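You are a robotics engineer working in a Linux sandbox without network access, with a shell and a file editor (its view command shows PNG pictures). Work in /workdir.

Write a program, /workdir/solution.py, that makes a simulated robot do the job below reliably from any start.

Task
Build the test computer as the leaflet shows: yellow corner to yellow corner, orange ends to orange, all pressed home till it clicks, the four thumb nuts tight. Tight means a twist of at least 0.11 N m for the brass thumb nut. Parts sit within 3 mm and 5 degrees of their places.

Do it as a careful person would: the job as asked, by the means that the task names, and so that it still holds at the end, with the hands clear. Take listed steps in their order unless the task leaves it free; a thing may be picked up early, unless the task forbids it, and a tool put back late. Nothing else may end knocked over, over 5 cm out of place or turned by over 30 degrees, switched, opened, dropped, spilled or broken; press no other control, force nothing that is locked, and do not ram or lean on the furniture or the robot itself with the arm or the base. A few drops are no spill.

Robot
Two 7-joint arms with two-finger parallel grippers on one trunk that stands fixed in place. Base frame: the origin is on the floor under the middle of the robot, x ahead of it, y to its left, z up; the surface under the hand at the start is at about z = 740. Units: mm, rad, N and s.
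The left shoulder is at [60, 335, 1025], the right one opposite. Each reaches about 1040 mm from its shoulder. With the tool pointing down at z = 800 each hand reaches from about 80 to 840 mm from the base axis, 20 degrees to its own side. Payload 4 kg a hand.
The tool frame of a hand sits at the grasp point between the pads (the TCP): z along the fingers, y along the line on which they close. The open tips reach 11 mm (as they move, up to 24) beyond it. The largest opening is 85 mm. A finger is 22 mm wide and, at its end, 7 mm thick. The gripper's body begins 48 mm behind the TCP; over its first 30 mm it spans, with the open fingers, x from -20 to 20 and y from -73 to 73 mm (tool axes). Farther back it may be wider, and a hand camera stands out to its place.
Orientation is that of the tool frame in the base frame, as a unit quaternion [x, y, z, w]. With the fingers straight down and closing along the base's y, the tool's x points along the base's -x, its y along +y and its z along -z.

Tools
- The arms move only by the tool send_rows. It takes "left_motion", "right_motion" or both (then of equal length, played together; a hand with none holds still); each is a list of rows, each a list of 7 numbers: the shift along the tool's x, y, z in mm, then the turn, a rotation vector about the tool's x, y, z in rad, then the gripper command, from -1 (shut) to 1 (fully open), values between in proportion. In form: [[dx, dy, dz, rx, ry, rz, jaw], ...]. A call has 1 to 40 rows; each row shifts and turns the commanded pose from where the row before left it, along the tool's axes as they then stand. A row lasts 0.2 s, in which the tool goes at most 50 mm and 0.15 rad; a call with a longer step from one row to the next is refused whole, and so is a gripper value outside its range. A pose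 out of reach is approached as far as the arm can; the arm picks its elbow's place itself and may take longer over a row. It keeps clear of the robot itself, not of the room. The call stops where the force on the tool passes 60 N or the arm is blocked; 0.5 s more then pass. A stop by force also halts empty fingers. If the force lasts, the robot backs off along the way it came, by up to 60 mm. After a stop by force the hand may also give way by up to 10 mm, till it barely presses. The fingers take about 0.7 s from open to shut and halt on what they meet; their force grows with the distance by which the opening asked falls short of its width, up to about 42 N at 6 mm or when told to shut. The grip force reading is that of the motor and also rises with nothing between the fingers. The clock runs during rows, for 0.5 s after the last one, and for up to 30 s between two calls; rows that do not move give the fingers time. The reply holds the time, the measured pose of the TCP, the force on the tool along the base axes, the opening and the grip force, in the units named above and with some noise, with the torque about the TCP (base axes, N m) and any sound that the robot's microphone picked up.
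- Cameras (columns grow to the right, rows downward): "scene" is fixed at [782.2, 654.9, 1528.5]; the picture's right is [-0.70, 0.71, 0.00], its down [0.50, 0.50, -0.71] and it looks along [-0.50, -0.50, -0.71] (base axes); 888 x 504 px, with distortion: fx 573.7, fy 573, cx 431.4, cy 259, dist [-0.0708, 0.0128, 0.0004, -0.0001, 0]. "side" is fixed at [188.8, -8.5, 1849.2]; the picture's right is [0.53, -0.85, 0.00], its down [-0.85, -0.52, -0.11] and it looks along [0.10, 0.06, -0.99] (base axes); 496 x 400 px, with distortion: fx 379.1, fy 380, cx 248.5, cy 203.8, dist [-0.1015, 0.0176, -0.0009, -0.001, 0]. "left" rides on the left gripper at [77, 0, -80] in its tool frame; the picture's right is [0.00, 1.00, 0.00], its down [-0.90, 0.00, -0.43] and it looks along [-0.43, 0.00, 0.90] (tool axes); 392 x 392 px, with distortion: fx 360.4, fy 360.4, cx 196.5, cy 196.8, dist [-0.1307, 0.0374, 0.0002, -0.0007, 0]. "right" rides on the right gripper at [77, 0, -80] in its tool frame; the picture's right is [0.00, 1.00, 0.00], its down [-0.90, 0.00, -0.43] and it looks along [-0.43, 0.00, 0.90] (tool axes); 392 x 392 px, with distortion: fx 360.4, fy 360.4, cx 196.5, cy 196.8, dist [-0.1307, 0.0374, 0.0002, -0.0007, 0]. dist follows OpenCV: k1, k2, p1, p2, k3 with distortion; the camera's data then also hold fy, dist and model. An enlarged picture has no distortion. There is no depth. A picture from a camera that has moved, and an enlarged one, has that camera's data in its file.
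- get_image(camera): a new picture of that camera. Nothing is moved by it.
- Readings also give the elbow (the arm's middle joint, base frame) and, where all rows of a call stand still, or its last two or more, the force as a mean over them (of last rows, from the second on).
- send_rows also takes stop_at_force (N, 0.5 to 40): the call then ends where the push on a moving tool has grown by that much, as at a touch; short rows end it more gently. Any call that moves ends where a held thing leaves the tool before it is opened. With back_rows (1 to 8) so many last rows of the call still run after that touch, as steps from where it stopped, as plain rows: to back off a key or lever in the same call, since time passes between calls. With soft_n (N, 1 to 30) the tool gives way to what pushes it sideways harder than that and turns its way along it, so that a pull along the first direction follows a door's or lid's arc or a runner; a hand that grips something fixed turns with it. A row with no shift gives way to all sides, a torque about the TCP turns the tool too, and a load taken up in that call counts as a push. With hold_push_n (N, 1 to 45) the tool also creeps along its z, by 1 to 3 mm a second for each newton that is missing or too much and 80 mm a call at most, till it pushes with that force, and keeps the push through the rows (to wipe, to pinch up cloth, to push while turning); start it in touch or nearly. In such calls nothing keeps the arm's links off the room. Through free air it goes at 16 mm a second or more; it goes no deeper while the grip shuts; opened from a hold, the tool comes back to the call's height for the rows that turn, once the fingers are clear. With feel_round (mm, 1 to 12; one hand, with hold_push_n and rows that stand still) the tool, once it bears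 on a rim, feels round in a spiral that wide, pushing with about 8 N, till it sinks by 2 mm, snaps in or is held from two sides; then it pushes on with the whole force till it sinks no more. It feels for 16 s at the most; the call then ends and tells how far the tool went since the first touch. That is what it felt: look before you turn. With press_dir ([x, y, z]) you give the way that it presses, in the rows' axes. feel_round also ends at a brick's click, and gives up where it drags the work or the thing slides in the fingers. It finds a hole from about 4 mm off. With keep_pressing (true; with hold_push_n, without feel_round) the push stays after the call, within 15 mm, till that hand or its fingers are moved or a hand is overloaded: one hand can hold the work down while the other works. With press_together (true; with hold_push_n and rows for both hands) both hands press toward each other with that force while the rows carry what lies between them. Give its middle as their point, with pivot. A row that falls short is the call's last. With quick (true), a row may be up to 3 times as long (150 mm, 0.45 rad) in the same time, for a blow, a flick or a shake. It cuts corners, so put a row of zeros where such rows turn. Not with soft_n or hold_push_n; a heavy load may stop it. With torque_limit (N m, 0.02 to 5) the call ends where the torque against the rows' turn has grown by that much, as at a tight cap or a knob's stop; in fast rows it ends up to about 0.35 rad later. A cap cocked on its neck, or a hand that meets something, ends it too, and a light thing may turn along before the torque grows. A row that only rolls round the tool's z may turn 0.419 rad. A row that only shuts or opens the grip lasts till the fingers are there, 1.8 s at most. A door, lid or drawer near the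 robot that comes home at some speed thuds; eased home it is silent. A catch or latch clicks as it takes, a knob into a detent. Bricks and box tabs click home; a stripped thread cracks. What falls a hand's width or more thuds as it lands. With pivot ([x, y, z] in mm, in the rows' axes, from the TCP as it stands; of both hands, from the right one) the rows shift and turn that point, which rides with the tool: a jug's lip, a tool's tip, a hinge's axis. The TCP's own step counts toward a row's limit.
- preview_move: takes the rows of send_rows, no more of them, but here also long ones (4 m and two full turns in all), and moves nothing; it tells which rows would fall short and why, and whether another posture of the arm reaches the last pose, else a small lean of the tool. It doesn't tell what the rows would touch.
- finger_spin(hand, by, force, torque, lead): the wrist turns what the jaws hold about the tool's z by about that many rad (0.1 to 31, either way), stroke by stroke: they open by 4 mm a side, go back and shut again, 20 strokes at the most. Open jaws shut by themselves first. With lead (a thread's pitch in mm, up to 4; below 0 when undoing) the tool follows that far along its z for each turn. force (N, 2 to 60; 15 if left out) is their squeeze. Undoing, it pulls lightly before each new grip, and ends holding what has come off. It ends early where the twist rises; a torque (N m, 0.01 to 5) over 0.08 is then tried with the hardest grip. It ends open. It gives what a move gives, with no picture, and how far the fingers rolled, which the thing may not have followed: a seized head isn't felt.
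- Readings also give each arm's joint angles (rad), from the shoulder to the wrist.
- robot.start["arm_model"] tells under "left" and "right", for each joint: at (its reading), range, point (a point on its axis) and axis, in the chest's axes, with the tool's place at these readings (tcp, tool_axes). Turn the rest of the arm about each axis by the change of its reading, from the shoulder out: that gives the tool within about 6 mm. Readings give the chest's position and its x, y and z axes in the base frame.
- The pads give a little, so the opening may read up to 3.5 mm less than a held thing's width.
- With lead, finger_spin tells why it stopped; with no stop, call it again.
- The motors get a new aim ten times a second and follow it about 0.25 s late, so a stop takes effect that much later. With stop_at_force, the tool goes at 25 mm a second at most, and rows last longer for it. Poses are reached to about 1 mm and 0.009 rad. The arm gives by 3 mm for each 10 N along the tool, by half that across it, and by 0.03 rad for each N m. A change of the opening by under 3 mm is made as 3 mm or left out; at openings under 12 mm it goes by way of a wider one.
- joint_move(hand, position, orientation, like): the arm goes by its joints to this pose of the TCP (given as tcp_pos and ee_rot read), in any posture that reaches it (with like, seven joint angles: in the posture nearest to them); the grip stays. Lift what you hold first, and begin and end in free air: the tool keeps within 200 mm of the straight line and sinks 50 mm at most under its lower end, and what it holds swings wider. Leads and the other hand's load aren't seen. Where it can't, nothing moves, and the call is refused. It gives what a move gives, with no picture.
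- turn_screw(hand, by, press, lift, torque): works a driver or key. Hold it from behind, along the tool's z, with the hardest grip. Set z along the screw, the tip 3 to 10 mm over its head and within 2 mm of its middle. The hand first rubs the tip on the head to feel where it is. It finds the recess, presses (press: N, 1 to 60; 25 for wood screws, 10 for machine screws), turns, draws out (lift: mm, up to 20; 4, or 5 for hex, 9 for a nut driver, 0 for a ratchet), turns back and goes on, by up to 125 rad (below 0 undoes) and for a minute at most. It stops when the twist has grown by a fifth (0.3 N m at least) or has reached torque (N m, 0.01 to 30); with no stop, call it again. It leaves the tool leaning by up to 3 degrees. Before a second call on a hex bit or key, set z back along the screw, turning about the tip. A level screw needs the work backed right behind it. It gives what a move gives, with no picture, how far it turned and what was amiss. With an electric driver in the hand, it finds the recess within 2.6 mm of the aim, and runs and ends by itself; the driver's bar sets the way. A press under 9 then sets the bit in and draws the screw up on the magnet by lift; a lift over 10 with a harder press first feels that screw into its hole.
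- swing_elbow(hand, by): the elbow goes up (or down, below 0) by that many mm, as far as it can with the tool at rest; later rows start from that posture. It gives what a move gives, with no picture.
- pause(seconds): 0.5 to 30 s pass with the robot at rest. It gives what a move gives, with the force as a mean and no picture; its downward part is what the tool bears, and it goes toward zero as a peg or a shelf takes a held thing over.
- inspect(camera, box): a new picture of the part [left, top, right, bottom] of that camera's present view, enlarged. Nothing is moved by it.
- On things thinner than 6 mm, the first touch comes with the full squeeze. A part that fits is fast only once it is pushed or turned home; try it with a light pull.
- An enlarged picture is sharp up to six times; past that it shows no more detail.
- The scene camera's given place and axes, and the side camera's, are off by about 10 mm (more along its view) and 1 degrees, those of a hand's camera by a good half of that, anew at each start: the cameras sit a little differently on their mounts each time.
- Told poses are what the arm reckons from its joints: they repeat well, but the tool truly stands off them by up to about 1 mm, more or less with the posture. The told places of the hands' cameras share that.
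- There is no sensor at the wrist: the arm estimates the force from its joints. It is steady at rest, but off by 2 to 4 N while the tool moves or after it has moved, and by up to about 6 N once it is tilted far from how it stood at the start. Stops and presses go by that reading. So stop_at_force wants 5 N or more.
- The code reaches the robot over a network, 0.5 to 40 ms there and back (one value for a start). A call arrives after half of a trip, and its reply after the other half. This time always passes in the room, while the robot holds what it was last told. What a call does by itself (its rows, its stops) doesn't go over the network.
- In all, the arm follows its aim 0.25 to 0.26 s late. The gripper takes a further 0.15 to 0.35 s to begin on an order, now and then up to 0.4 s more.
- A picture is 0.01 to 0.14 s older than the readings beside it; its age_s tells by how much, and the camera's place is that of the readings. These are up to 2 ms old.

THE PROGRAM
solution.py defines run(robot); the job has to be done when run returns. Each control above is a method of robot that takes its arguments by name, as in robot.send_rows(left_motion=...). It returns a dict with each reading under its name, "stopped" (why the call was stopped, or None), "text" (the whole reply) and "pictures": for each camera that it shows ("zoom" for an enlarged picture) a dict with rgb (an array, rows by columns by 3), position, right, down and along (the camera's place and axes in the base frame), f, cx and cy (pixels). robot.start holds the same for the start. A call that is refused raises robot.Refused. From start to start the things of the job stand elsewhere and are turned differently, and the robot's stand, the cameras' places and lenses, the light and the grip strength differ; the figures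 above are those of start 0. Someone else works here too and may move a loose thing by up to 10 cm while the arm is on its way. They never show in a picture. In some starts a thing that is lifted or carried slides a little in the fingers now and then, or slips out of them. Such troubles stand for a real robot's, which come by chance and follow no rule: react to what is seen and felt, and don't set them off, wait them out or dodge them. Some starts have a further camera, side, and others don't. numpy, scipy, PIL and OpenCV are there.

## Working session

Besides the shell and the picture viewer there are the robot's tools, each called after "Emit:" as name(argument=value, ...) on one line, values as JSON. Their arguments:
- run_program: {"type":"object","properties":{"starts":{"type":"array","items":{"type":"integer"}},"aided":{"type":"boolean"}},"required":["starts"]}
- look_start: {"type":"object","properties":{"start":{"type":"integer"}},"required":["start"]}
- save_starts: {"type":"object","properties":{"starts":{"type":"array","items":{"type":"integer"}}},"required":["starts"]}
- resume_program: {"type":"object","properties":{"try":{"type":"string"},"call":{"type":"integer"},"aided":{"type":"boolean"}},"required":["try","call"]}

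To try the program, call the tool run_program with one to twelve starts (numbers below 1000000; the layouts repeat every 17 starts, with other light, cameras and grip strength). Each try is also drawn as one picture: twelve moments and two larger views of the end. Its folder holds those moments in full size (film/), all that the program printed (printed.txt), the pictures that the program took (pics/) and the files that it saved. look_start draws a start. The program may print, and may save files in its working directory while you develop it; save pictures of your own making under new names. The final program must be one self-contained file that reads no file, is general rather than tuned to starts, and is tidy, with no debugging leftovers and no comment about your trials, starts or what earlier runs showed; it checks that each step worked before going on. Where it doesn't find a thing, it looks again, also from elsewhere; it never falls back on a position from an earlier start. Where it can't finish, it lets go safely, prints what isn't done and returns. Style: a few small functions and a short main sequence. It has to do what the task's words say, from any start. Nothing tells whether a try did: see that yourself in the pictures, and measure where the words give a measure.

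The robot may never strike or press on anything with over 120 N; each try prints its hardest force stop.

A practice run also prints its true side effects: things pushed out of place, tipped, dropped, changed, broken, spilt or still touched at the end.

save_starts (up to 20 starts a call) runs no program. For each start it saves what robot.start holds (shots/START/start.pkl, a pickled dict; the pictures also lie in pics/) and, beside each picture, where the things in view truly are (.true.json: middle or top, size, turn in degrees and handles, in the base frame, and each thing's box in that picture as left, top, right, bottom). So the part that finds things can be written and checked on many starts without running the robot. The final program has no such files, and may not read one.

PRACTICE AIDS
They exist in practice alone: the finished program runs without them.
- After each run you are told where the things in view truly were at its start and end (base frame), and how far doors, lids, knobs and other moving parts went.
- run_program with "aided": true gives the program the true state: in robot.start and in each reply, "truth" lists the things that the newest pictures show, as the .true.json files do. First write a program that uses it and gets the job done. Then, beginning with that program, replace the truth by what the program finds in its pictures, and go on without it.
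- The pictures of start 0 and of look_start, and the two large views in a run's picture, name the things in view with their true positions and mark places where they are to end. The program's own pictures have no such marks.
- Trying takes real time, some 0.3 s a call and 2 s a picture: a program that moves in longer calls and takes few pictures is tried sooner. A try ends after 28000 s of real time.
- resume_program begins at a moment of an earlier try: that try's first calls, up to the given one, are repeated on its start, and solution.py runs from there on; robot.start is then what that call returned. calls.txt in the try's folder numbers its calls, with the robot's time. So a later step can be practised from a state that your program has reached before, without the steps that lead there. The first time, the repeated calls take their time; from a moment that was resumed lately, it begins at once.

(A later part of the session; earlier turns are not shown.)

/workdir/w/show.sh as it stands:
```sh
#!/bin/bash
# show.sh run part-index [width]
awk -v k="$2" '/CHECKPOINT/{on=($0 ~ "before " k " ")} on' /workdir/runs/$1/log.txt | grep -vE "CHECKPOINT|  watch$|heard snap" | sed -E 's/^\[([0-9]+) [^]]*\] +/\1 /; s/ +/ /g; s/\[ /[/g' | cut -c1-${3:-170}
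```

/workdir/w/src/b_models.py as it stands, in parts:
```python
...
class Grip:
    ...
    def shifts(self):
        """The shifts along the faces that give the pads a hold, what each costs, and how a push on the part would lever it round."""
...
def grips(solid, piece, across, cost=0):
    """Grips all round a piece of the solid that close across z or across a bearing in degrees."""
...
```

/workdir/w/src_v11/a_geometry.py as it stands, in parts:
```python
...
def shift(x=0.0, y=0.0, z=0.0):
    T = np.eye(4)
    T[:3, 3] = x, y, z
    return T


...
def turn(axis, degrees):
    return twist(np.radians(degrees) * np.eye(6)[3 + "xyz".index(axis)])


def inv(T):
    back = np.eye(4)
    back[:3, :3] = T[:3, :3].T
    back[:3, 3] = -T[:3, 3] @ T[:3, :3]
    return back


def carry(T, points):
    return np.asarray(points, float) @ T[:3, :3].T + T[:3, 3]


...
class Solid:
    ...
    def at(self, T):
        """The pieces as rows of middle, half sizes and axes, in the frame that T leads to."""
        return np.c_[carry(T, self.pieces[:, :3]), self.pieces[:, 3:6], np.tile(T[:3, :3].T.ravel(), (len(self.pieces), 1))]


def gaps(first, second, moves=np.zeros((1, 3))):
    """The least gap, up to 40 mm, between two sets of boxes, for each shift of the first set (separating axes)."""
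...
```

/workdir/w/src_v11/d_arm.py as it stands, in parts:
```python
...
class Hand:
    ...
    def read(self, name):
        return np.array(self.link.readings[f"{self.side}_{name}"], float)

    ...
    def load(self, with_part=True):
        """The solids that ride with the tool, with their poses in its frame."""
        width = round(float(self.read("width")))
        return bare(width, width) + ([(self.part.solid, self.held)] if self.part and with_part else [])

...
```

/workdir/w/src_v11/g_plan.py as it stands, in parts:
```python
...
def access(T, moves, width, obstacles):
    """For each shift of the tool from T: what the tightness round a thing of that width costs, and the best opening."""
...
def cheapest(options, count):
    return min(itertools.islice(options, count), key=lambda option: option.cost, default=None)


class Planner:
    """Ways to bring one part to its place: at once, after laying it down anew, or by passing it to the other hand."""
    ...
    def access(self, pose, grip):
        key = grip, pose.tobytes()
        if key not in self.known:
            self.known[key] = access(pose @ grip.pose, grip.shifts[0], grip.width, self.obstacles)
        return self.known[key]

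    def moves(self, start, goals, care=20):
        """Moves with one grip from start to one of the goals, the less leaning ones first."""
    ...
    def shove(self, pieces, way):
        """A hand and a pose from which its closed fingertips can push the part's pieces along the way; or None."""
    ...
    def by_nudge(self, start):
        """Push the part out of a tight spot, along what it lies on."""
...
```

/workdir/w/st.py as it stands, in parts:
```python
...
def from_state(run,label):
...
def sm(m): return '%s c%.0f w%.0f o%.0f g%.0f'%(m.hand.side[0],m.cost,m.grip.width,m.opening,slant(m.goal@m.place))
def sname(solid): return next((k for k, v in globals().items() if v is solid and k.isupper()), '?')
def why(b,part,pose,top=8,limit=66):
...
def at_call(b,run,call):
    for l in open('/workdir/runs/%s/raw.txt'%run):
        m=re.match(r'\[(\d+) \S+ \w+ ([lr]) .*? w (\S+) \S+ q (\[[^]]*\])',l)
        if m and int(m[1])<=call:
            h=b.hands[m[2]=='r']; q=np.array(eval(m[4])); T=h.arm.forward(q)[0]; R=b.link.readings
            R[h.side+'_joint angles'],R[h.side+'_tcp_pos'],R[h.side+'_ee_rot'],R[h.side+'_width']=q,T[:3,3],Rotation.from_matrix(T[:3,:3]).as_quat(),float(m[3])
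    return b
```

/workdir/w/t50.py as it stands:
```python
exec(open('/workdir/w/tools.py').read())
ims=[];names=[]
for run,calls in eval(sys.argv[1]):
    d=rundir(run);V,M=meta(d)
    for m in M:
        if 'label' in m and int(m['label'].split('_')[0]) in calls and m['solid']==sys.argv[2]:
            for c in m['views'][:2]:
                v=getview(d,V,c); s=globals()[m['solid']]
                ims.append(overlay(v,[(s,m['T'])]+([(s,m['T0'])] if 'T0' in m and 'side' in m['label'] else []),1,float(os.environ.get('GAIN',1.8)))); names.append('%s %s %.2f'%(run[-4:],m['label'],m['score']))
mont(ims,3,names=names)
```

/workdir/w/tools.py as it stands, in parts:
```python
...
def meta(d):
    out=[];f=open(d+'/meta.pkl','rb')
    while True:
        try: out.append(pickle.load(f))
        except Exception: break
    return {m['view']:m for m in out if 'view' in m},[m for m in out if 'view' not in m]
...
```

```bash
cd /workdir; cat w/sh.py | head -30; python3 w/t50.py "[('038_start3064',(717,)),('038_start3069',(702,872,989))]" MEMORY; w/show.sh 038_start3066 6 200 | head -24; ls runs/038_start3069/film
```

```text
exec(open('/workdir/w/tools.py').read())
# sh.py regex cols [runglob]: montage of the drawn fits (env SC scale, PLAIN, GAIN)
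ims=[];ks=[]
for d in (sorted(glob.glob('/workdir/runs/'+sys.argv[3])) if len(sys.argv)>3 else [rundir()]):
    V,D=meta(d);tag=d.split('start')[-1]
    if sys.argv[1][0]=='@':
        for c in eval(sys.argv[1][1:]):
            if c in V: ims.append(overlay(getview(d,V,c),[],1,float(os.environ.get('GAIN',1.2))));ks.append('%s %d'%(tag,c))
        continue
    for m in D:
        if 'label' in m and re.search(sys.argv[1],m['label']):
            for c in m['views']:
                ims.append(overlay(getview(d,V,c),[] if os.environ.get('PLAIN') else [(globals()[m['solid']],m['T'])],1,float(os.environ.get('GAIN',1.2))));ks.append('%s %s %.2f'%(tag,m['label'],m['score']))
mont(ims,int(sys.argv[2]),names=ks,scale=float(os.environ.get('SC',1)));print(len(ks))
430 overlook right [-0.3 0.5 0. ] at [0.7 0.1 0. ] 0.61
433 plan chipset heat sink [-141.6 -93.5 -26.4] tilt 0 ready slant 10 right cost 5.9 w 36 open 50/50 slant at goal 10
436 refit grasp HEAT_SINK moved [0.2 0.7 -0. ] [0. 0.3 -0.2] score 0.76
442 grasped chipset heat sink width 36.0 of 36.0
445 narrow route right False fetch mount
447 heard thud, thud, thud
447 DEV DROP chipset heat sink [-78.3 -47.5 60.2] tilt 0 1 of 8
447 TROUBLE dev_drop dev drop
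450 overlook right [0. -0.1 -0. ] at [0.7 -0.1 -0. ] 0.61
456 changes 430 456 [(6, -85.0, -67.0), (314, -112.0, -92.0)]
466 recognise chipset heat sink None 314 [-112. -92.] 3 views 0.09 L 0.6 [-76.2 -65.5 -3.3] tilt 63 mid [313.7 -98. 778.8]
562 changes 430 562 [(313, -112.0, -93.0)]
572 recognise chipset heat sink None 313 [-112. -93.] 3 views 0.09 L 0.6 [-80.3 -62.2 -0.1] tilt 61 mid [309.7 -94.8 782.2]
668 changes 430 668 [(306, -112.0, -93.0)]
678 recognise chipset heat sink None 306 [-112. -93.] 3 views 0.1 L 0.6 [-75.7 -64.6 -2.2] tilt 62 mid [314.2 -97.2 780. ]
768 TROUBLE find the chipset heat sink was not found
769 END MB 243
00_0s.png
01_57s.png
02_107s.png
03_226s.png
04_355s.png
05_557s.png
06_769s.png
07_947s.png
08_1183s.png
09_1619s.png
10_1996s.png
11_2420s.png
```

View /workdir/w/a.png

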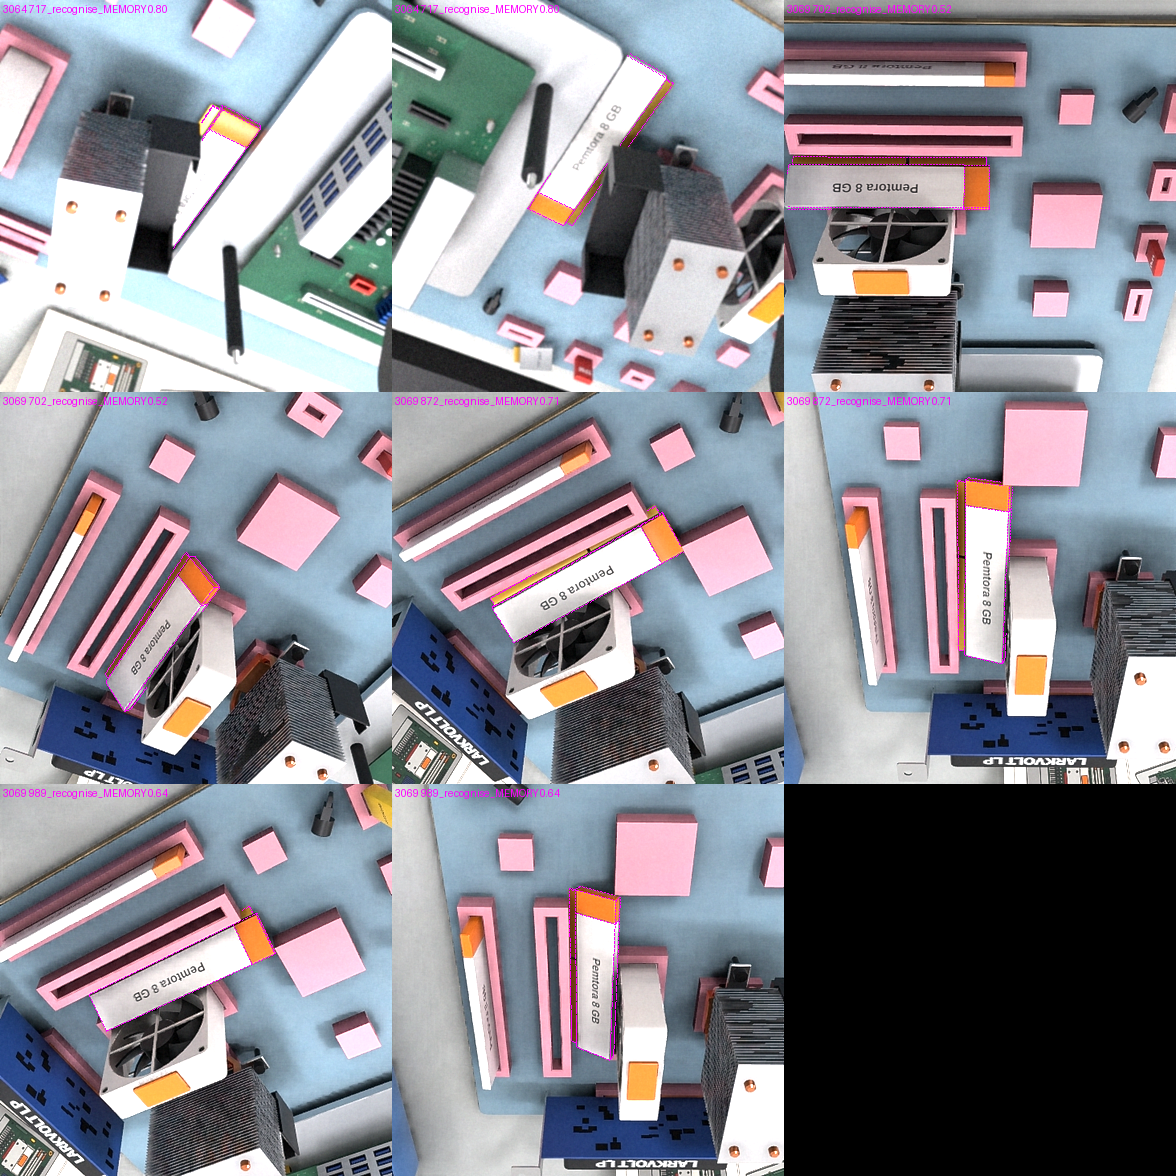

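```bash
cd /workdir; for c in 832 884 930; do awk -v c=$c '{n=substr($1,2)+0} n>=c-9 && n<=c-1' runs/038_start3069/raw.txt | sed -E 's/ M \[[^]]*\]//; s/ q \[[^]]*\]//; s/(left|right) joints allow[^]]*\]//' | cut -c1-200; echo; done; w/show.sh 038_start3069 11 200 | grep -vE "  watch|overlook" | tail -42 | grep -E "plan|TROUBLE"; w/show.sh 038_start3063 6 200 | head -30;  w/show.sh 038_start3069 5 200 | head -40
```

```text
[824 1319.5] send_rows r 3  [630.2, -609.5, 823.7] F [1.1, 0.2, -1.2] w 39.6 0.1 
[825 1320.4] send_rows r 2  [629.8, -609.0, 822.2] F [1.7, 0.3, -0.4] w 39.6 0.1 
[826 1321.3] send_rows r 2  [630.3, -610.2, 823.2] F [-0.9, -0.7, -1.0] w 39.6 0.1 
[827 1324.5] send_rows r 13 {'stop_at_force': 9} [629.1, -594.6, 790.5] F [-0.2, 0.9, -1.3] w 39.6 0.0 
[828 1325.2] send_rows r 1 {'stop_at_force': 9} [628.2, -594.5, 789.8] F [-0.8, 1.2, -1.2] w 39.6 0.1 
[829 1326.5] send_rows r 1  [628.8, -594.0, 790.9] F [-1.0, 1.8, 1.4] w 0.0 26.0 
[830 1327.8] send_rows r 1  [628.2, -594.2, 789.7] F [-0.4, 0.7, -0.9] w 40.0 0.0 
[831 1329.0] send_rows r 3  [628.9, -599.5, 801.9] F [2.5, -0.2, -0.8] w 40.0 0.1 

[876 1408.7] send_rows r 3  [621.8, -604.9, 824.8] F [-1.0, -2.0, -0.8] w 44.4 0.1 
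[877 1409.6] send_rows r 2  [622.4, -605.9, 825.3] F [-1.0, -1.2, 0.0] w 44.4 0.1 
[878 1410.5] send_rows r 2  [621.1, -605.8, 824.3] F [0.2, 1.0, -2.0] w 44.4 0.1 
[879 1413.5] send_rows r 12 {'stop_at_force': 9} [625.6, -592.1, 790.4] F [1.8, -0.8, -1.5] w 44.4 0.0 
[880 1414.4] send_rows r 2 {'stop_at_force': 9} [626.0, -594.0, 791.9] F [0.4, 0.5, -2.3] w 44.4 0.0 
[881 1415.7] send_rows r 1  [626.1, -593.7, 791.7] F [0.9, 0.4, -2.9] w 0.0 25.3 
[882 1417.0] send_rows r 1  [625.7, -593.8, 791.6] F [-2.0, 1.2, -0.3] w 44.0 0.1 
[883 1418.1] send_rows r 3  [624.3, -597.4, 803.2] F [-0.9, 2.0, -1.6] w 44.0 0.0 

[921 1490.7] send_rows r 1  [582.8, -575.8, 1048.6] F [0.0, -0.3, 0.2] w 44.4 0.0 
[922 1493.1] send_rows r 9  [621.1, -606.7, 837.6] F [-1.2, 1.5, -2.7] w 44.4 0.0 
[924 1494.5] send_rows r 3  [622.8, -604.3, 823.2] F [2.4, -1.4, 0.5] w 44.4 0.0 
[925 1497.6] send_rows r 13 {'stop_at_force': 9} [626.0, -592.1, 788.3] F [0.4, 0.4, 0.2] w 44.4 0.1 
[926 1498.3] send_rows r 1 {'stop_at_force': 9} [625.5, -592.2, 789.9] F [0.6, 0.3, -0.4] w 44.4 0.0 
[927 1499.8] send_rows r 1  [625.4, -592.3, 790.1] F [0.7, -0.2, 3.6] w 0.0 18.2 
[928 1501.2] send_rows r 1  [625.9, -592.3, 789.5] F [1.9, 0.8, -0.2] w 44.0 0.1 
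[929 1502.3] send_rows r 3  [624.0, -596.8, 801.9] F [0.1, 2.2, 0.7] w 44.0 0.0 

1180 plan memory module [27.7 -340.5 -27.5] tilt 58 DETOUR slant 20 DRAG right [-47.3 -340.5 -27.5] tilt 58
1229 plan memory module [29.1 -341. -19.9] tilt 69 DETOUR slant 25 right cost 18.1 w 35 open 40/49 slant at goal 25
1241 TROUBLE grasp the fingers missed the memory module
1258 plan memory module [28.6 -340.3 -20.9] tilt 68 DETOUR slant 20 DRAG right [40.6 -340.3 -20.9] tilt 68
1286 plan memory module [28.7 -341.3 -18.7] tilt 71 DETOUR slant 20 right cost 13.5 w 35 open 44/49 slant at goal 20
1296 TROUBLE grasp the fingers missed the memory module
1312 plan memory module [28.7 -340.6 -20.7] tilt 68 DETOUR slant 20 DRAG right [40.7 -340.6 -20.7] tilt 68
1359 plan memory module [28.9 -340.6 -27.7] tilt 58 DETOUR slant 20 DRAG right [-46.1 -340.5 -27.7] tilt 58
1379 plan memory module [29.1 -341.9 -26.2] tilt 61 DETOUR slant 20 DRAG right [-45.9 -341.9 -26.2] tilt 61
367 overlook left [-0.2 0.1 -0.1] at [-0.3 -0.3 -0. ] 0.6
371 plan chipset heat sink [-59.3 -420.4 -29.7] tilt 32 ready slant 22 right cost 8.1 w 26 open 40/40 slant at goal 10
374 refit grasp HEAT_SINK moved [0.3 1.1 -0. ] [-0. 0.1 -0.8] score 0.04
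374 TROUBLE grasp the chipset heat sink is not where it was
378 overlook left [-0.1 -0.2 -0. ] at [-0.4 -0.5 -0. ] 0.59
391 recognise chipset heat sink None 0 [-59. -426.] 3 views 0.68 L 1 [-88.5 -438.8 -34.2] tilt 26 mid [312. -325. 751.8]
391 plan chipset heat sink [-88.5 -438.8 -34.2] tilt 26 DETOUR slant 37 right cost 9.3 w 26 open 35/35 slant at goal 37
394 refit grasp HEAT_SINK moved [0.5 0.5 0. ] [0.2 -0. 0.1] score 0.63
398 grasped chipset heat sink width 25.9 of 26.0
403 feel set_down 7 True short by [0.4 -0.4 7.5] F [0.6 0.7 4.3]
403 release chipset heat sink [-79.7 -376.3 -18. ] tilt 27 F [0.6 0.7 4.3] w 25.9
418 recognise chipset heat sink None 0 [-80. -381.] 3 views 0.7 L 1 [-78.2 -375.8 -22.2] tilt 21 mid [316.7 -260.9 764.1]
418 plan chipset heat sink [-78.2 -375.8 -22.2] tilt 21 ready slant 10 right cost 8.8 w 26 open 40/40 slant at goal 20
422 refit grasp HEAT_SINK moved [0.4 0.4 0. ] [0.1 0.1 -0.1] score 0.64
428 grasped chipset heat sink width 25.9 of 26.0
431 narrow route right False <lambda> mount
431 Traceback (most recent call last):
 File "solution.py", line 2008, in _
 try: f(robot)
 ~^^^^^^^
 File "solution.py", line 1766, in run
 build_in(bench, part)
 ~~~~~~~~^^^^^^^^^^^^^
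 File "solution.py", line 1842, in <lambda>
 h = lambda *a, **k: g(f, *a, **k)
 ~^^^^^^^^^^^^
 File "solution.py", line 2005, in _
 f(bench, part)
 ~^^^^^^^^^^^^^
 File "solution.py", line 1743, in build_in
305 overlook right [0.3 0.4 -0.1] at [0.3 0.8 0. ] 0.65
308 plan socket frame [-61.4 -289.5 -17.2] tilt 0 ready slant 10 right cost 53.6 w 57 open 71/71 slant at goal 10
311 refit grasp FRAME moved [-0.3 0.5 0. ] [0.2 0. 0.2] score 0.7
317 grasped socket frame width 57.2 of 56.8
322 heard thud
322 DEV DROP socket frame [-31.4 -212.6 103.3] tilt 1 4 of 19
322 TROUBLE dev_drop dev drop
325 overlook right [0.1 0. -0. ] at [0.4 0.8 -0. ] 0.67
331 changes 305 331 []
348 recognise socket frame red 801 [5. -231.] 3 views 0.54 L 1 [-6.3 -220.9 1.6] tilt 90 mid [545.8 -452.1 780.1]
362 recognise socket frame red 1063 [1. -201.] 3 views 0.48 L 1 [-6.2 -220.2 1.5] tilt 90 mid [545.9 -451.4 780. ]
382 plan socket frame [-6.3 -220.9 1.6] tilt 90 DETOUR slant 20 right cost 6.9 w 57 open 71/71 slant at goal 20
386 refit grasp FRAME moved [-0.4 -0.5 0. ] [-0.1 0.3 -0.3] score 0.72
392 grasped socket frame width 56.8 of 56.8
397 feel set_down 7 True short by [0.5 -0.6 10.8] F [0.7 0.7 -0.1]
397 release socket frame [-82.8 -361.6 10.5] tilt 90 F [0.7 0.7 -0.1] w 56.8
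413 recognise socket frame None 0 [-80. -361.] 3 views 0.82 L 1 [-101.2 -362.4 -5.8] tilt 147 mid [445.8 -594.7 769.8]
413 plan socket frame [-101.2 -362.4 -5.8] tilt 147 ready slant 7 right cost 3.2 w 57 open 71/69 slant at goal 64 left cost 58.7 w 57 open 71/71 slant at goal 10
416 refit grasp FRAME moved [-0.3 0.4 0. ] [0.2 -0.3 0. ] score 0.74
422 grasped socket frame width 56.8 of 56.8
438 side check 3 views 0.66 [-0. -0.1 0. ] [-0.2 -0.4 0.1] 
443 refit grasp FRAME moved [0.4 -0.4 -0. ] [0.2 -0.4 0. ] score 0.49
447 grasped socket frame width 57.2 of 56.8
447 release socket frame [30.6 228.5 99.6] tilt 77 F [0.7 0.8 -1.7] w 56.8
454 hold 1 views 0.42 [-0. -0.1 -0. ] [0. -0.3 0.2] free [0. -0.3 0.2] 0.42/0.40
455 refit aim BOARD moved [0.1 -0.8 0. ] [-0. 0. -0.1] score 0.64
462 insert feel:[0.8 -0.7 5.7] 19:[0.7 -0.7 5.4] F6
472 insert feel:[0.8 -0.2 7.8] 19:[1. -0.7 5.3] F6 34:[0.6 0.1 -0.6] F8
474 spots False
484 side check 3 views 0.34 [2.3 -0.1 -6.6] [-1.1 1.9 -0.1] 
488 hold 1 views 0.4 [0.4 -0. 0.3] [-0.4 0.3 0.4] free [-0.4 0.3 0.4] 0.40/0.36
489 refit aim BOARD moved [0. -0.4 -0. ] [-0. 0. -0.1] score 0.66
489 TROUBLE place the socket frame has slid too far in the fingers
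489 put_away socket frame
490 feel put_away 7 True short by [0. -0.8 285.2] F [-0.8 0.5 -2.1]
490 release socket frame [-21. -5.3 7.9] tilt 1 F [-0.8 0.5 -2.1] w 57.2
498 overlook right [-0.3 0.3 -0. ] at [0.1 1.1 -0. ] 0.67
510 recognise socket frame None 0 [-21. -5.] 3 views 0.82 L 1 [-20.8 -1. 15.2] tilt 177 mid [527.9 -233.3 790.3]
510 plan socket frame [-20.8 -1. 15.2] tilt 177 ready slant 3 right cost 3.6 w 57 open 71/69 slant at goal 88 left cost 59.8 w 57 open 71/71 slant at goal 10
514 refit grasp FRAME moved [-0.5 0.2 0. ] [-0.1 -0. 0. ] score 0.76
```

```bash
cd /workdir; w/show.sh 038_start3069 5 170 | tail -n +40; for r in 3061 3064 3066 3076; do echo == $r; w/show.sh 038_start$r 5 150 | grep -E "plan|DROP|TROUBLE|placed|spots"; done; cat w/src/c_vision.py | sed -n '150,239p'
```

```text
514 refit grasp FRAME moved [-0.5 0.2 0. ] [-0.1 -0. 0. ] score 0.76
520 grasped socket frame width 56.8 of 56.8
531 survey measure_slip got 1 of 2
531 side check 2 views 0.64 [-0.5 -0.1 0.5] [0.5 -0.1 0. ] 
534 refit grasp FRAME moved [0.6 0. 0. ] [0.1 0.3 -0.1] score 0.7
540 grasped socket frame width 57.2 of 56.8
540 release socket frame [29. 228.5 212.2] tilt 92 F [-0.8 0.6 -0.9] w 56.8
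548 hold 1 views 0.5 [-0.3 0. -0.2] [0. -0.9 0. ] free [0. -0.9 0. ] 0.50/0.49
549 refit aim BOARD moved [0.2 -0.7 0.1] [-0. 0. -0.] score 0.61
558 insert feel:[0.3 -0.1 0.6] 19:[0.2 0.4 0.2] F7 34:[-0.6 1. 0. ] F8
558 spots True
558 release socket frame [-22.3 -4.1 1.3] tilt 2 F [3.3 -4.6 8.4] w 57.2
561 placed, clicks 0
569 confirm socket frame [-0.6 0.6 0.1 0.5 0.3 0.4] 0.66
575 feel press 30 True short by [-0.4 -0.4 15.2] F [-0.5 1. 4.2]
== 3061
315 plan socket frame [-62.2 -289.4 -17.2] tilt 0 ready slant 10 right cost 54.4 w 57 open 71/71 slant at goal 10
330 DEV DROP socket frame [-11.3 -48. 63.8] tilt 0 7 of 13
330 TROUBLE dev_drop dev drop
350 plan socket frame [-48.1 1.2 15.4] tilt 177 DETOUR slant 3 right cost 4.6 w 57 open 71/71 slant at goal 3
380 plan socket frame [-0.3 -200.2 -19.8] tilt 180 ready slant 20 right cost 6.0 w 57 open 71/69 slant at goal 71 left cost 56.9 w 57 open 71/71 slant
433 spots True
436 placed, clicks 0
== 3064
290 plan socket frame [-61.5 -289. -17.2] tilt 0 ready slant 10 right cost 54.0 w 57 open 71/71 slant at goal 10
305 DEV DROP socket frame [-4.9 -108.8 124.1] tilt 0 7 of 17
305 TROUBLE dev_drop dev drop
385 plan socket frame [-11.4 -169.5 1.5] tilt 111 DETOUR slant 9 right cost 3.9 w 57 open 71/71 slant at goal 9
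417 plan socket frame [-36.4 -185.5 -13.8] tilt 167 DETOUR slant 23 right cost 14.5 w 57 open 71/71 slant at goal 23
461 plan socket frame [-39.3 -180. -12.3] tilt 165 ready slant 15 right cost 10.1 w 57 open 71/69 slant at goal 88 left cost 57.1 w 57 open 71/71 slan
476 TROUBLE send the socket frame has left the fingers
494 plan socket frame [-42.2 -180.8 -10.9] tilt 166 ready slant 34 left cost 10.2 w 57 open 71/69 slant at goal 90 right cost 57.6 w 57 open 71/71 sla
548 spots True
551 placed, clicks 1
== 3066
308 plan socket frame [-61.4 -289.1 -17.2] tilt 0 ready slant 10 right cost 54.0 w 57 open 71/71 slant at goal 10
322 DEV DROP socket frame [-8.8 -166.4 124.5] tilt 1 5 of 16
322 TROUBLE dev_drop dev drop
344 plan socket frame [-37.8 -203.5 -19.1] tilt 14 DETOUR slant 16 left cost 6.5 w 57 open 71/71 slant at goal 16
380 plan socket frame [-80.5 178.2 -26. ] tilt 2 ready slant 8 right cost 55.8 w 57 open 71/71 slant at goal 10
408 spots True
411 placed, clicks 0
== 3076
313 plan socket frame [-60.8 -289.4 -17.2] tilt 0 ready slant 10 right cost 53.8 w 57 open 71/71 slant at goal 10
327 DEV DROP socket frame [-16.3 -26.5 123.4] tilt 0 10 of 16
327 TROUBLE dev_drop dev drop
345 plan socket frame [-11.5 -45.4 16.2] tilt 14 DETOUR slant 7 right cost 5.1 w 57 open 71/71 slant at goal 7
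377 plan socket frame [-78.2 181.2 -26.7] tilt 0 ready slant 10 left cost 55.5 w 57 open 71/71 slant at goal 10
400 spots True
403 placed, clicks 1
    """Maps, at size pixels a cell, of what speaks for an edge in each of eight directions and for each colour."""
    kernel, maps = np.ones((int(size) // 2 * 2 + 1,) * 2, np.uint8), []
    for a in np.arange(8) * np.pi / 8:
        across, along = (np.linalg.norm(view.slopes[0] * np.cos(b) + view.slopes[1] * np.sin(b), axis=2) for b in (a, a + np.pi / 2))
        strength = np.maximum(across - 1.5 * along, 0).astype(np.float32)
        spread = cv2.GaussianBlur(cv2.dilate(strength / (strength + 2 * FAINT), kernel), (0, 0), size / 2.5)
        maps.append(spread - 0.6 * cv2.blur(spread, (int(5 * size),) * 2) - 0.1)
    for mask in map(view.mask, colours):
        reward = min(-np.log(mask.mean() + 1e-3) / 3, 1)
        maps.append(PAINT * (cv2.blur(mask.astype(np.float32), kernel.shape) * (reward + 0.5) - 0.5))
    return np.array([cv2.resize(100 * m, None, fx=1 / size, fy=1 / size, interpolation=cv2.INTER_AREA) for m in maps], np.int8)


PAINT = 0.7


def match_table(view, solid, poses, size, span):
    """For each pose, the evidence for it when it is shifted by up to span cells in the picture."""
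    pad, few = 2 * span + 1, len(poses) > 99
    maps = np.pad(evidence(view, solid.painted, size), ((0, 0), (pad, pad), (pad, pad)))
    windows = np.lib.stride_tricks.sliding_window_view(maps, (pad, pad), axis=(1, 2))
    rows = solid.edges[np.random.default_rng(0).permutation(len(solid.edges))[:240 if few else 2000]]
    patches = solid.patches[0][::4 if few else 1]
    paints = 8 + np.arange(len(solid.patches[0]))[::4 if few else 1] // 150
    table = []
    for batch in np.array_split(poses, len(poses) // 200 + 1):
        R, t = batch[:, :3, :3], batch[:, None, :3, 3]
        eyes = (view.pose[:3, 3] - t) @ R
        points = np.concatenate([solid.edge_points(rows, eyes[:, 0]), np.tile(patches, (len(batch), 1, 1))], axis=1)
        shown = ~solid.hides(points, eyes)
        points = points @ R.transpose(0, 2, 1) + t
        shown[shown] = view.shows(points[shown])
        pixels = view.project(points)
        along = view.project(points[:, :len(rows)] + 0.1 * rows[:, 4:7] @ R.transpose(0, 2, 1)) - pixels[:, :len(rows)]
        kinds = np.c_[np.round(np.arctan2(along[..., 0], -along[..., 1]) * 8 / np.pi).astype(int) % 8, np.tile(paints, (len(batch), 1))]
        x, y = np.moveaxis(((pixels + 0.5) / size).astype(int) + span + 1, -1, 0)
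        table += [windows[kinds[i, k], y[i, k], x[i, k]].sum(0, np.float32) for i, k in enumerate(shown)]
    return np.array(table)


def search(solid, poses, views, reach, cell, best=1, axes=SAME):
    """The poses, shifted by up to reach (mm along each of the axes), that match the views best."""
    poses = np.array(poses)
    moves = np.array(list(itertools.product(*[cell * np.arange(-(r // cell), r // cell + 1) for r in reach]))) @ axes[:3, :3].T
    middle, scores = np.mean([carry(T, solid.middle) for T in poses], axis=0), 0
    for view in views:
        size = cell * view.f / carry(inv(view.pose), middle)[2]
        cells = np.round((view.project(middle + moves) - view.project(middle)) / size).astype(int)
        span = np.abs(cells).max()
        scores += match_table(view, solid, poses, size, span)[:, cells[:, 1] + span, cells[:, 0] + span]
    return [shift(*moves[scores[i].argmax()]) @ poses[i] for i in np.argsort(-scores.max(1))[:best]]


@functools.cache
def attitudes(rolls):
    """Turns that point z everywhere, each rolled about z through so many degrees."""
    tilts = np.degrees(np.arccos(np.linspace(1, -1, 170)))
    return np.array([turn("z", 137.5 * k) @ turn("y", tilt) @ turn("z", roll) for k, tilt in enumerate(tilts) for roll in range(0, rolls, 15)])


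WOBBLES = np.array([twist((0, 0, 0, *v)) for v in itertools.product(np.radians(np.arange(-24, 25, 8)), repeat=3)])


def recognise(part, views, clue, likelihood):
    """The pose, however it is turned, in which the part lies with the clue's colour on the clue's ray; with its score."""
    def unlike(T, others, degrees):
        return all(apart(T, other @ turn("z", angle))[1] > degrees for other in others for angle in part.turns)

    def weigh(guesses, reach):
        for T, score in (fit(solid, guess, views, reach, slack=0.6) for guess in guesses):
            fits.append((T, score * colouring(solid, T, views, clue.colour) * likelihood(part, T)))
        fits.sort(key=lambda found: -found[1])

    solid, fits, tried, turns = part.solid, [], [], attitudes(360 // len(part.turns))
    cell, anchor, body = solid.radius / 9, solid.paint(clue.colour).mean(0), shift(*solid.pieces[solid.body, :3])
    heights = -((solid.corners - anchor) @ turns[:, 2, :3].T).min(0)
    poses = np.array([shift(*clue.spot + clue.rise * height) @ R for R, height in zip(turns, heights)]) @ shift(*-anchor)
    for reach, step, distinct in [(6 + 4 * cell, cell, 22)] + [(3 * cell, cell / 2, 7)] * 6:
        guesses = []
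        for T in search(solid, poses, views, (reach, reach, min(reach, 12 + step)), step, 60):
            if len(guesses) < 8 and unlike(T, guesses, distinct):
                guesses.append(T)
        weigh(guesses, 1.5 * step)
        fresh = [T for T, _ in fits if unlike(T, tried, 14)]
        if not fresh or tried and not 0.2 < fits[0][1] < 0.6:
            break
        tried.append(fresh[0])
        poses = fresh[0] @ shift(*solid.middle) @ WOBBLES @ shift(*-solid.middle)
    weigh([fits[0][0] @ body @ turn(axis, degrees) @ inv(body) for axis in "xyz" for degrees in (90, 180, 270)], cell)
    return fits[0]
```

```bash
cd /workdir; cat > w/t52.py <<'EOF'
exec(open('/workdir/w/st.py').read())
def metas(run):
    f=open('/workdir/runs/%s/meta.pkl'%run,'rb')
    while True:
        try: yield pickle.load(f)
        except EOFError: return
def state(run,k,call):
    b=from_state(run,k); at_call(b,run,call)
    for m in metas(run):
        if 'label' in m and int(m['label'].split('_')[0])<=call and 'recognise' in m['label'] and m['score']>0.43 and int(m['label'].split('_')[0])>550:
            p=b.parts[k] if m['solid']=='MEMORY' else next(p for p in b.parts if sname(p.solid)==m['solid'])
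            p.pose=m['T']
    return b
if __name__=='__main__':
  for run,call in (('038_start3064',624),('038_start3064',717),('038_start3069',702),('038_start3069',742),('038_start3069',989)):
    b=state(run,11,call); part=b.parts[11]; print(run,call); why(b,part,part.pose,3)
    P=Planner(b,part); t=time.time()
    ways=list(P.by_nudge(part.pose)); print('  nudges',[(round(w.cost),*np.round((w.moves[0].goal-part.pose)[:2,3])) for w in sorted(ways,key=lambda w:w.cost)[:8]],len(ways),round(time.time()-t))
    for k in (12,13,14,15):
        keep,b.parts[k].pose=b.parts[k].pose,None
        m=cheapest(Planner(b,part).moves(part.pose,[part.pose],90),6); print('  without',b.parts[k].name,m and sm(m))
        b.parts[k].pose=keep
EOF
python3 w/t52.py
```

```text
038_start3064 624
   grip 136 w35 z [ 0.6  0.  -0.8] y [-0.1  1.  -0.1] gap 0.1 ('FLOORING', '?') ik l reach  cost inf
   grip 137 w35 z [ 0.6  0.  -0.8] y [ 0.1 -1.   0.1] gap 0.1 ('FLOORING', '?') ik l reach  cost inf
   grip 135 w35 z [ 0.8  0.1 -0.6] y [ 0.1 -1.   0.1] gap 0.1 ('FLOORING', '?') ik l reach  cost inf
   (288 grips, 78 upright enough)
  nudges [(168, np.float64(-10.0), np.float64(6.0))] 1 6
  without memory module None
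  without tower cooler r c12 w35 o40 g4
  without cooler fan None
  without video card None
038_start3064 717
   grip 218 w35 z [-0.2 -0.  -1. ] y [-0.  1. -0.] gap -7.0 ('PLATE', '?') ik l reach  cost inf
   grip 219 w35 z [-0.2 -0.  -1. ] y [ 0. -1.  0.] gap -7.0 ('PLATE', '?') ik lr reach r cost inf
   grip 216 w35 z [ 0. -0. -1.] y [-0.  1. -0.] gap -7.0 ('PLATE', '?') ik lr reach lr cost inf
   (288 grips, 78 upright enough)
  nudges [] 0 8
  without memory module None
  without tower cooler None
  without cooler fan None
  without video card None
038_start3069 702
   grip 66 w6 z [ 0.5 -0.6 -0.7] y [ 0.   0.8 -0.6] gap 3.5 ('FAN', '?') ik r reach r cost 12.8
   grip 65 w6 z [ 0.6 -0.5 -0.6] y [-0.  -0.8  0.6] gap -0.2 ('FAN', '?') ik r reach  cost inf
   grip 64 w6 z [ 0.6 -0.5 -0.6] y [ 0.   0.8 -0.6] gap -0.2 ('FAN', '?') ik r reach  cost inf
   (288 grips, 88 upright enough)
  nudges [(89, np.float64(-45.0), np.float64(0.0)), (95, np.float64(-25.0), np.float64(0.0)), (95, np.float64(-24.0), np.float64(-6.0)), (98, np.float64(-43.0), np.float64(-12.0)), (105, np.float64(-12.0), np.float64(0.0)), (106, np.float64(-12.0), np.float64(3.0)), (106, np.float64(-12.0), np.float64(-3.0)), (107, np.float64(-75.0), np.float64(0.0))] 15 3
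  without memory module r c100 w6 o12 g49
  without tower cooler r c42 w6 o20 g40
  without cooler fan r c49 w6 o12 g55
  without video card r c100 w6 o12 g49
038_start3069 742
   grip 68 w6 z [ 0.3 -0.8 -0.5] y [ 0.   0.5 -0.9] gap -13.9 ('COOLER', 'WRIST') ik r reach r cost inf
   grip 66 w6 z [ 0.5 -0.7 -0.5] y [ 0.   0.5 -0.9] gap -14.2 ('HOLDERS', '?') ik r reach r cost inf
   grip 136 w35 z [ 0.6  0.4 -0.7] y [0.  0.9 0.5] gap -14.6 ('HOLDERS', '?') ik r reach r cost inf
   (288 grips, 92 upright enough)
  nudges [(162, np.float64(-75.0), np.float64(0.0)), (164, np.float64(-45.0), np.float64(0.0)), (166, np.float64(25.0), np.float64(0.0)), (166, np.float64(-25.0), np.float64(0.0)), (168, np.float64(12.0), np.float64(0.0)), (168, np.float64(12.0), np.float64(3.0)), (168, np.float64(-12.0), np.float64(3.0)), (168, np.float64(-12.0), np.float64(0.0))] 10 2
  without memory module None
  without tower cooler None
  without cooler fan None
  without video card None
038_start3069 989
   grip 72 w35 z [ 0.   0.5 -0.9] y [0.  0.9 0.5] gap -5.2 ('FLOORING', '?') ik r reach r cost inf
   grip 73 w35 z [ 0.   0.5 -0.9] y [-0.  -0.9 -0.5] gap -5.2 ('FLOORING', '?') ik r reach r cost inf
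   grip 142 w35 z [ 0.2  0.5 -0.9] y [0.  0.9 0.5] gap -6.6 ('HOLDERS', '?') ik r reach r cost inf
   (288 grips, 92 upright enough)
  nudges [(162, np.float64(-75.0), np.float64(0.0)), (164, np.float64(45.0), np.float64(0.0)), (164, np.float64(-45.0), np.float64(0.0)), (166, np.float64(25.0), np.float64(0.0)), (166, np.float64(-25.0), np.float64(0.0)), (168, np.float64(12.0), np.float64(0.0)), (168, np.float64(12.0), np.float64(3.0)), (168, np.float64(-12.0), np.float64(0.0))] 10 2
  without memory module None
  without tower cooler None
  without cooler fan None
  without video card None
```

```bash
cd /workdir; cat > w/t53.py <<'EOF'
__name__='x'; exec(open('/workdir/w/t52.py').read())
for run,call in (('038_start3064',624),('038_start3064',717)):
    b=state(run,11,call); part=b.parts[11]; P=Planner(b,part); start=part.pose; print(run,call)
    pieces, slim = part.solid.at(start), part.solid.at(start)
    slim[:, 3:6] = np.maximum(slim[:, 3:6] - 2.5, 0.1)
    print('body',part.solid.body, np.round(carry(inv(b.frame)@start,part.solid.corners).min(0)),np.round(carry(inv(b.frame)@start,part.solid.corners).max(0)))
    for bearing in range(0,360,15):
        out=[]
        for length in (12,25,45,75):
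            way = carry(turn("z", bearing), np.linspace(0, (length, 0, 0), 12)); spare=gaps(slim,P.obstacles,way)
            ok=spare.min() > min(spare[0], 0) - 0.1
            if ok:
                sh=P.shove(pieces,way); goal=shift(*way[-1])@start; then=cheapest(P.moves(goal,[goal],90),2)
                out.append('%d:%s/%s'%(length,bool(sh),then and round(then.cost)))
        if out: print(' ',bearing,*out)
b=state('038_start3069',11,702); part=b.parts[11]; P=Planner(b,part)
for name in ('directly','by_regrip','by_handover','by_trial'):
    t=time.time(); W=list(itertools.islice(getattr(P,name)(part.pose),12)); print(name,[round(w.cost) for w in W],round(time.time()-t))
g=part.grips[66]; c=P.access(part.pose,g)[0]; k=np.isfinite(c); print(np.c_[g.shifts[0][k],c[k],g.shifts[1][k],g.shifts[2][k]])
EOF
python3 w/t53.py
```

```text
038_start3064 624
body 1 [  -4. -202.  -29.] [ 132. -151.  -21.]
  0 12:False/None 25:False/None 45:False/16 75:False/15
  15 12:False/None 25:False/None 45:False/16 75:False/15
  30 12:False/None 25:False/None 45:False/16 75:False/16
  45 12:False/None 25:False/None 45:False/None 75:False/15
  60 12:False/None 25:False/None 45:False/None 75:False/None
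  75 12:False/None 25:False/None 45:False/None 75:False/None
  90 12:False/None 25:False/None 45:False/None 75:False/None
  105 12:False/None 25:False/None 45:False/None 75:False/None
  120 12:False/None 25:False/None 45:False/None 75:False/None
  135 12:False/None 25:False/None 45:False/None 75:False/None
  150 12:True/None 25:False/None 45:False/None 75:False/None
  165 12:False/None 25:False/None 45:False/None 75:False/None
  180 12:False/None 25:False/14 45:False/13
  195 12:False/None 25:False/22 45:False/17
  210 12:False/None
  225 12:False/None
  330 12:False/None
  345 12:False/None
038_start3064 717
body 1 [ -11. -184.  -29.] [ 122. -149.  -21.]
  0 12:False/None 25:False/14 45:False/10 75:False/12
  15 12:False/None 25:False/42 45:False/9 75:False/11
  30 12:False/None 25:False/42 45:False/13 75:False/9
  45 12:False/None 25:False/None 45:False/None 75:False/9
  60 12:False/None 25:False/None 45:False/None 75:False/13
  75 12:False/None 25:False/None 45:False/None 75:False/None
  90 12:False/None 25:False/None 45:False/None 75:False/None
  105 12:False/None 25:False/None 45:False/None 75:False/None
  120 12:False/None 25:False/None 45:False/None 75:False/None
  135 12:False/None 25:False/None 45:False/None 75:False/None
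  150 12:False/None 25:False/None 45:False/None 75:False/None
  165 12:False/None 25:False/None 45:False/None 75:False/None
  180 12:False/None 25:False/None 45:False/None 75:False/None
  195 12:False/None 25:False/None 45:False/None
  210 12:False/None 25:False/None
  225 12:False/None 25:False/None
  240 12:False/None 25:False/None
  255 12:False/None
  270 12:False/None
  285 12:False/None
  300 12:False/None 25:False/None
  315 12:False/None 25:False/None
  330 12:False/None 25:False/None 45:False/42
  345 12:False/None 25:False/43 45:False/10 75:False/11
directly [] 0
by_regrip [717, 420] 1
by_handover [] 0
by_trial [630, 464, 194, 643, 642, 218, 191, 190, 189, 191, 194, 190] 3
[[ 45.65   0.   -54.05   3.87  60.29 503.54]
 [ 45.65   0.   -52.74   4.22   8.76 526.38]
 [ 45.65   0.   -51.44   4.98   7.8  465.91]
 [ 45.65   0.   -50.13   6.55   7.39 391.02]]
```

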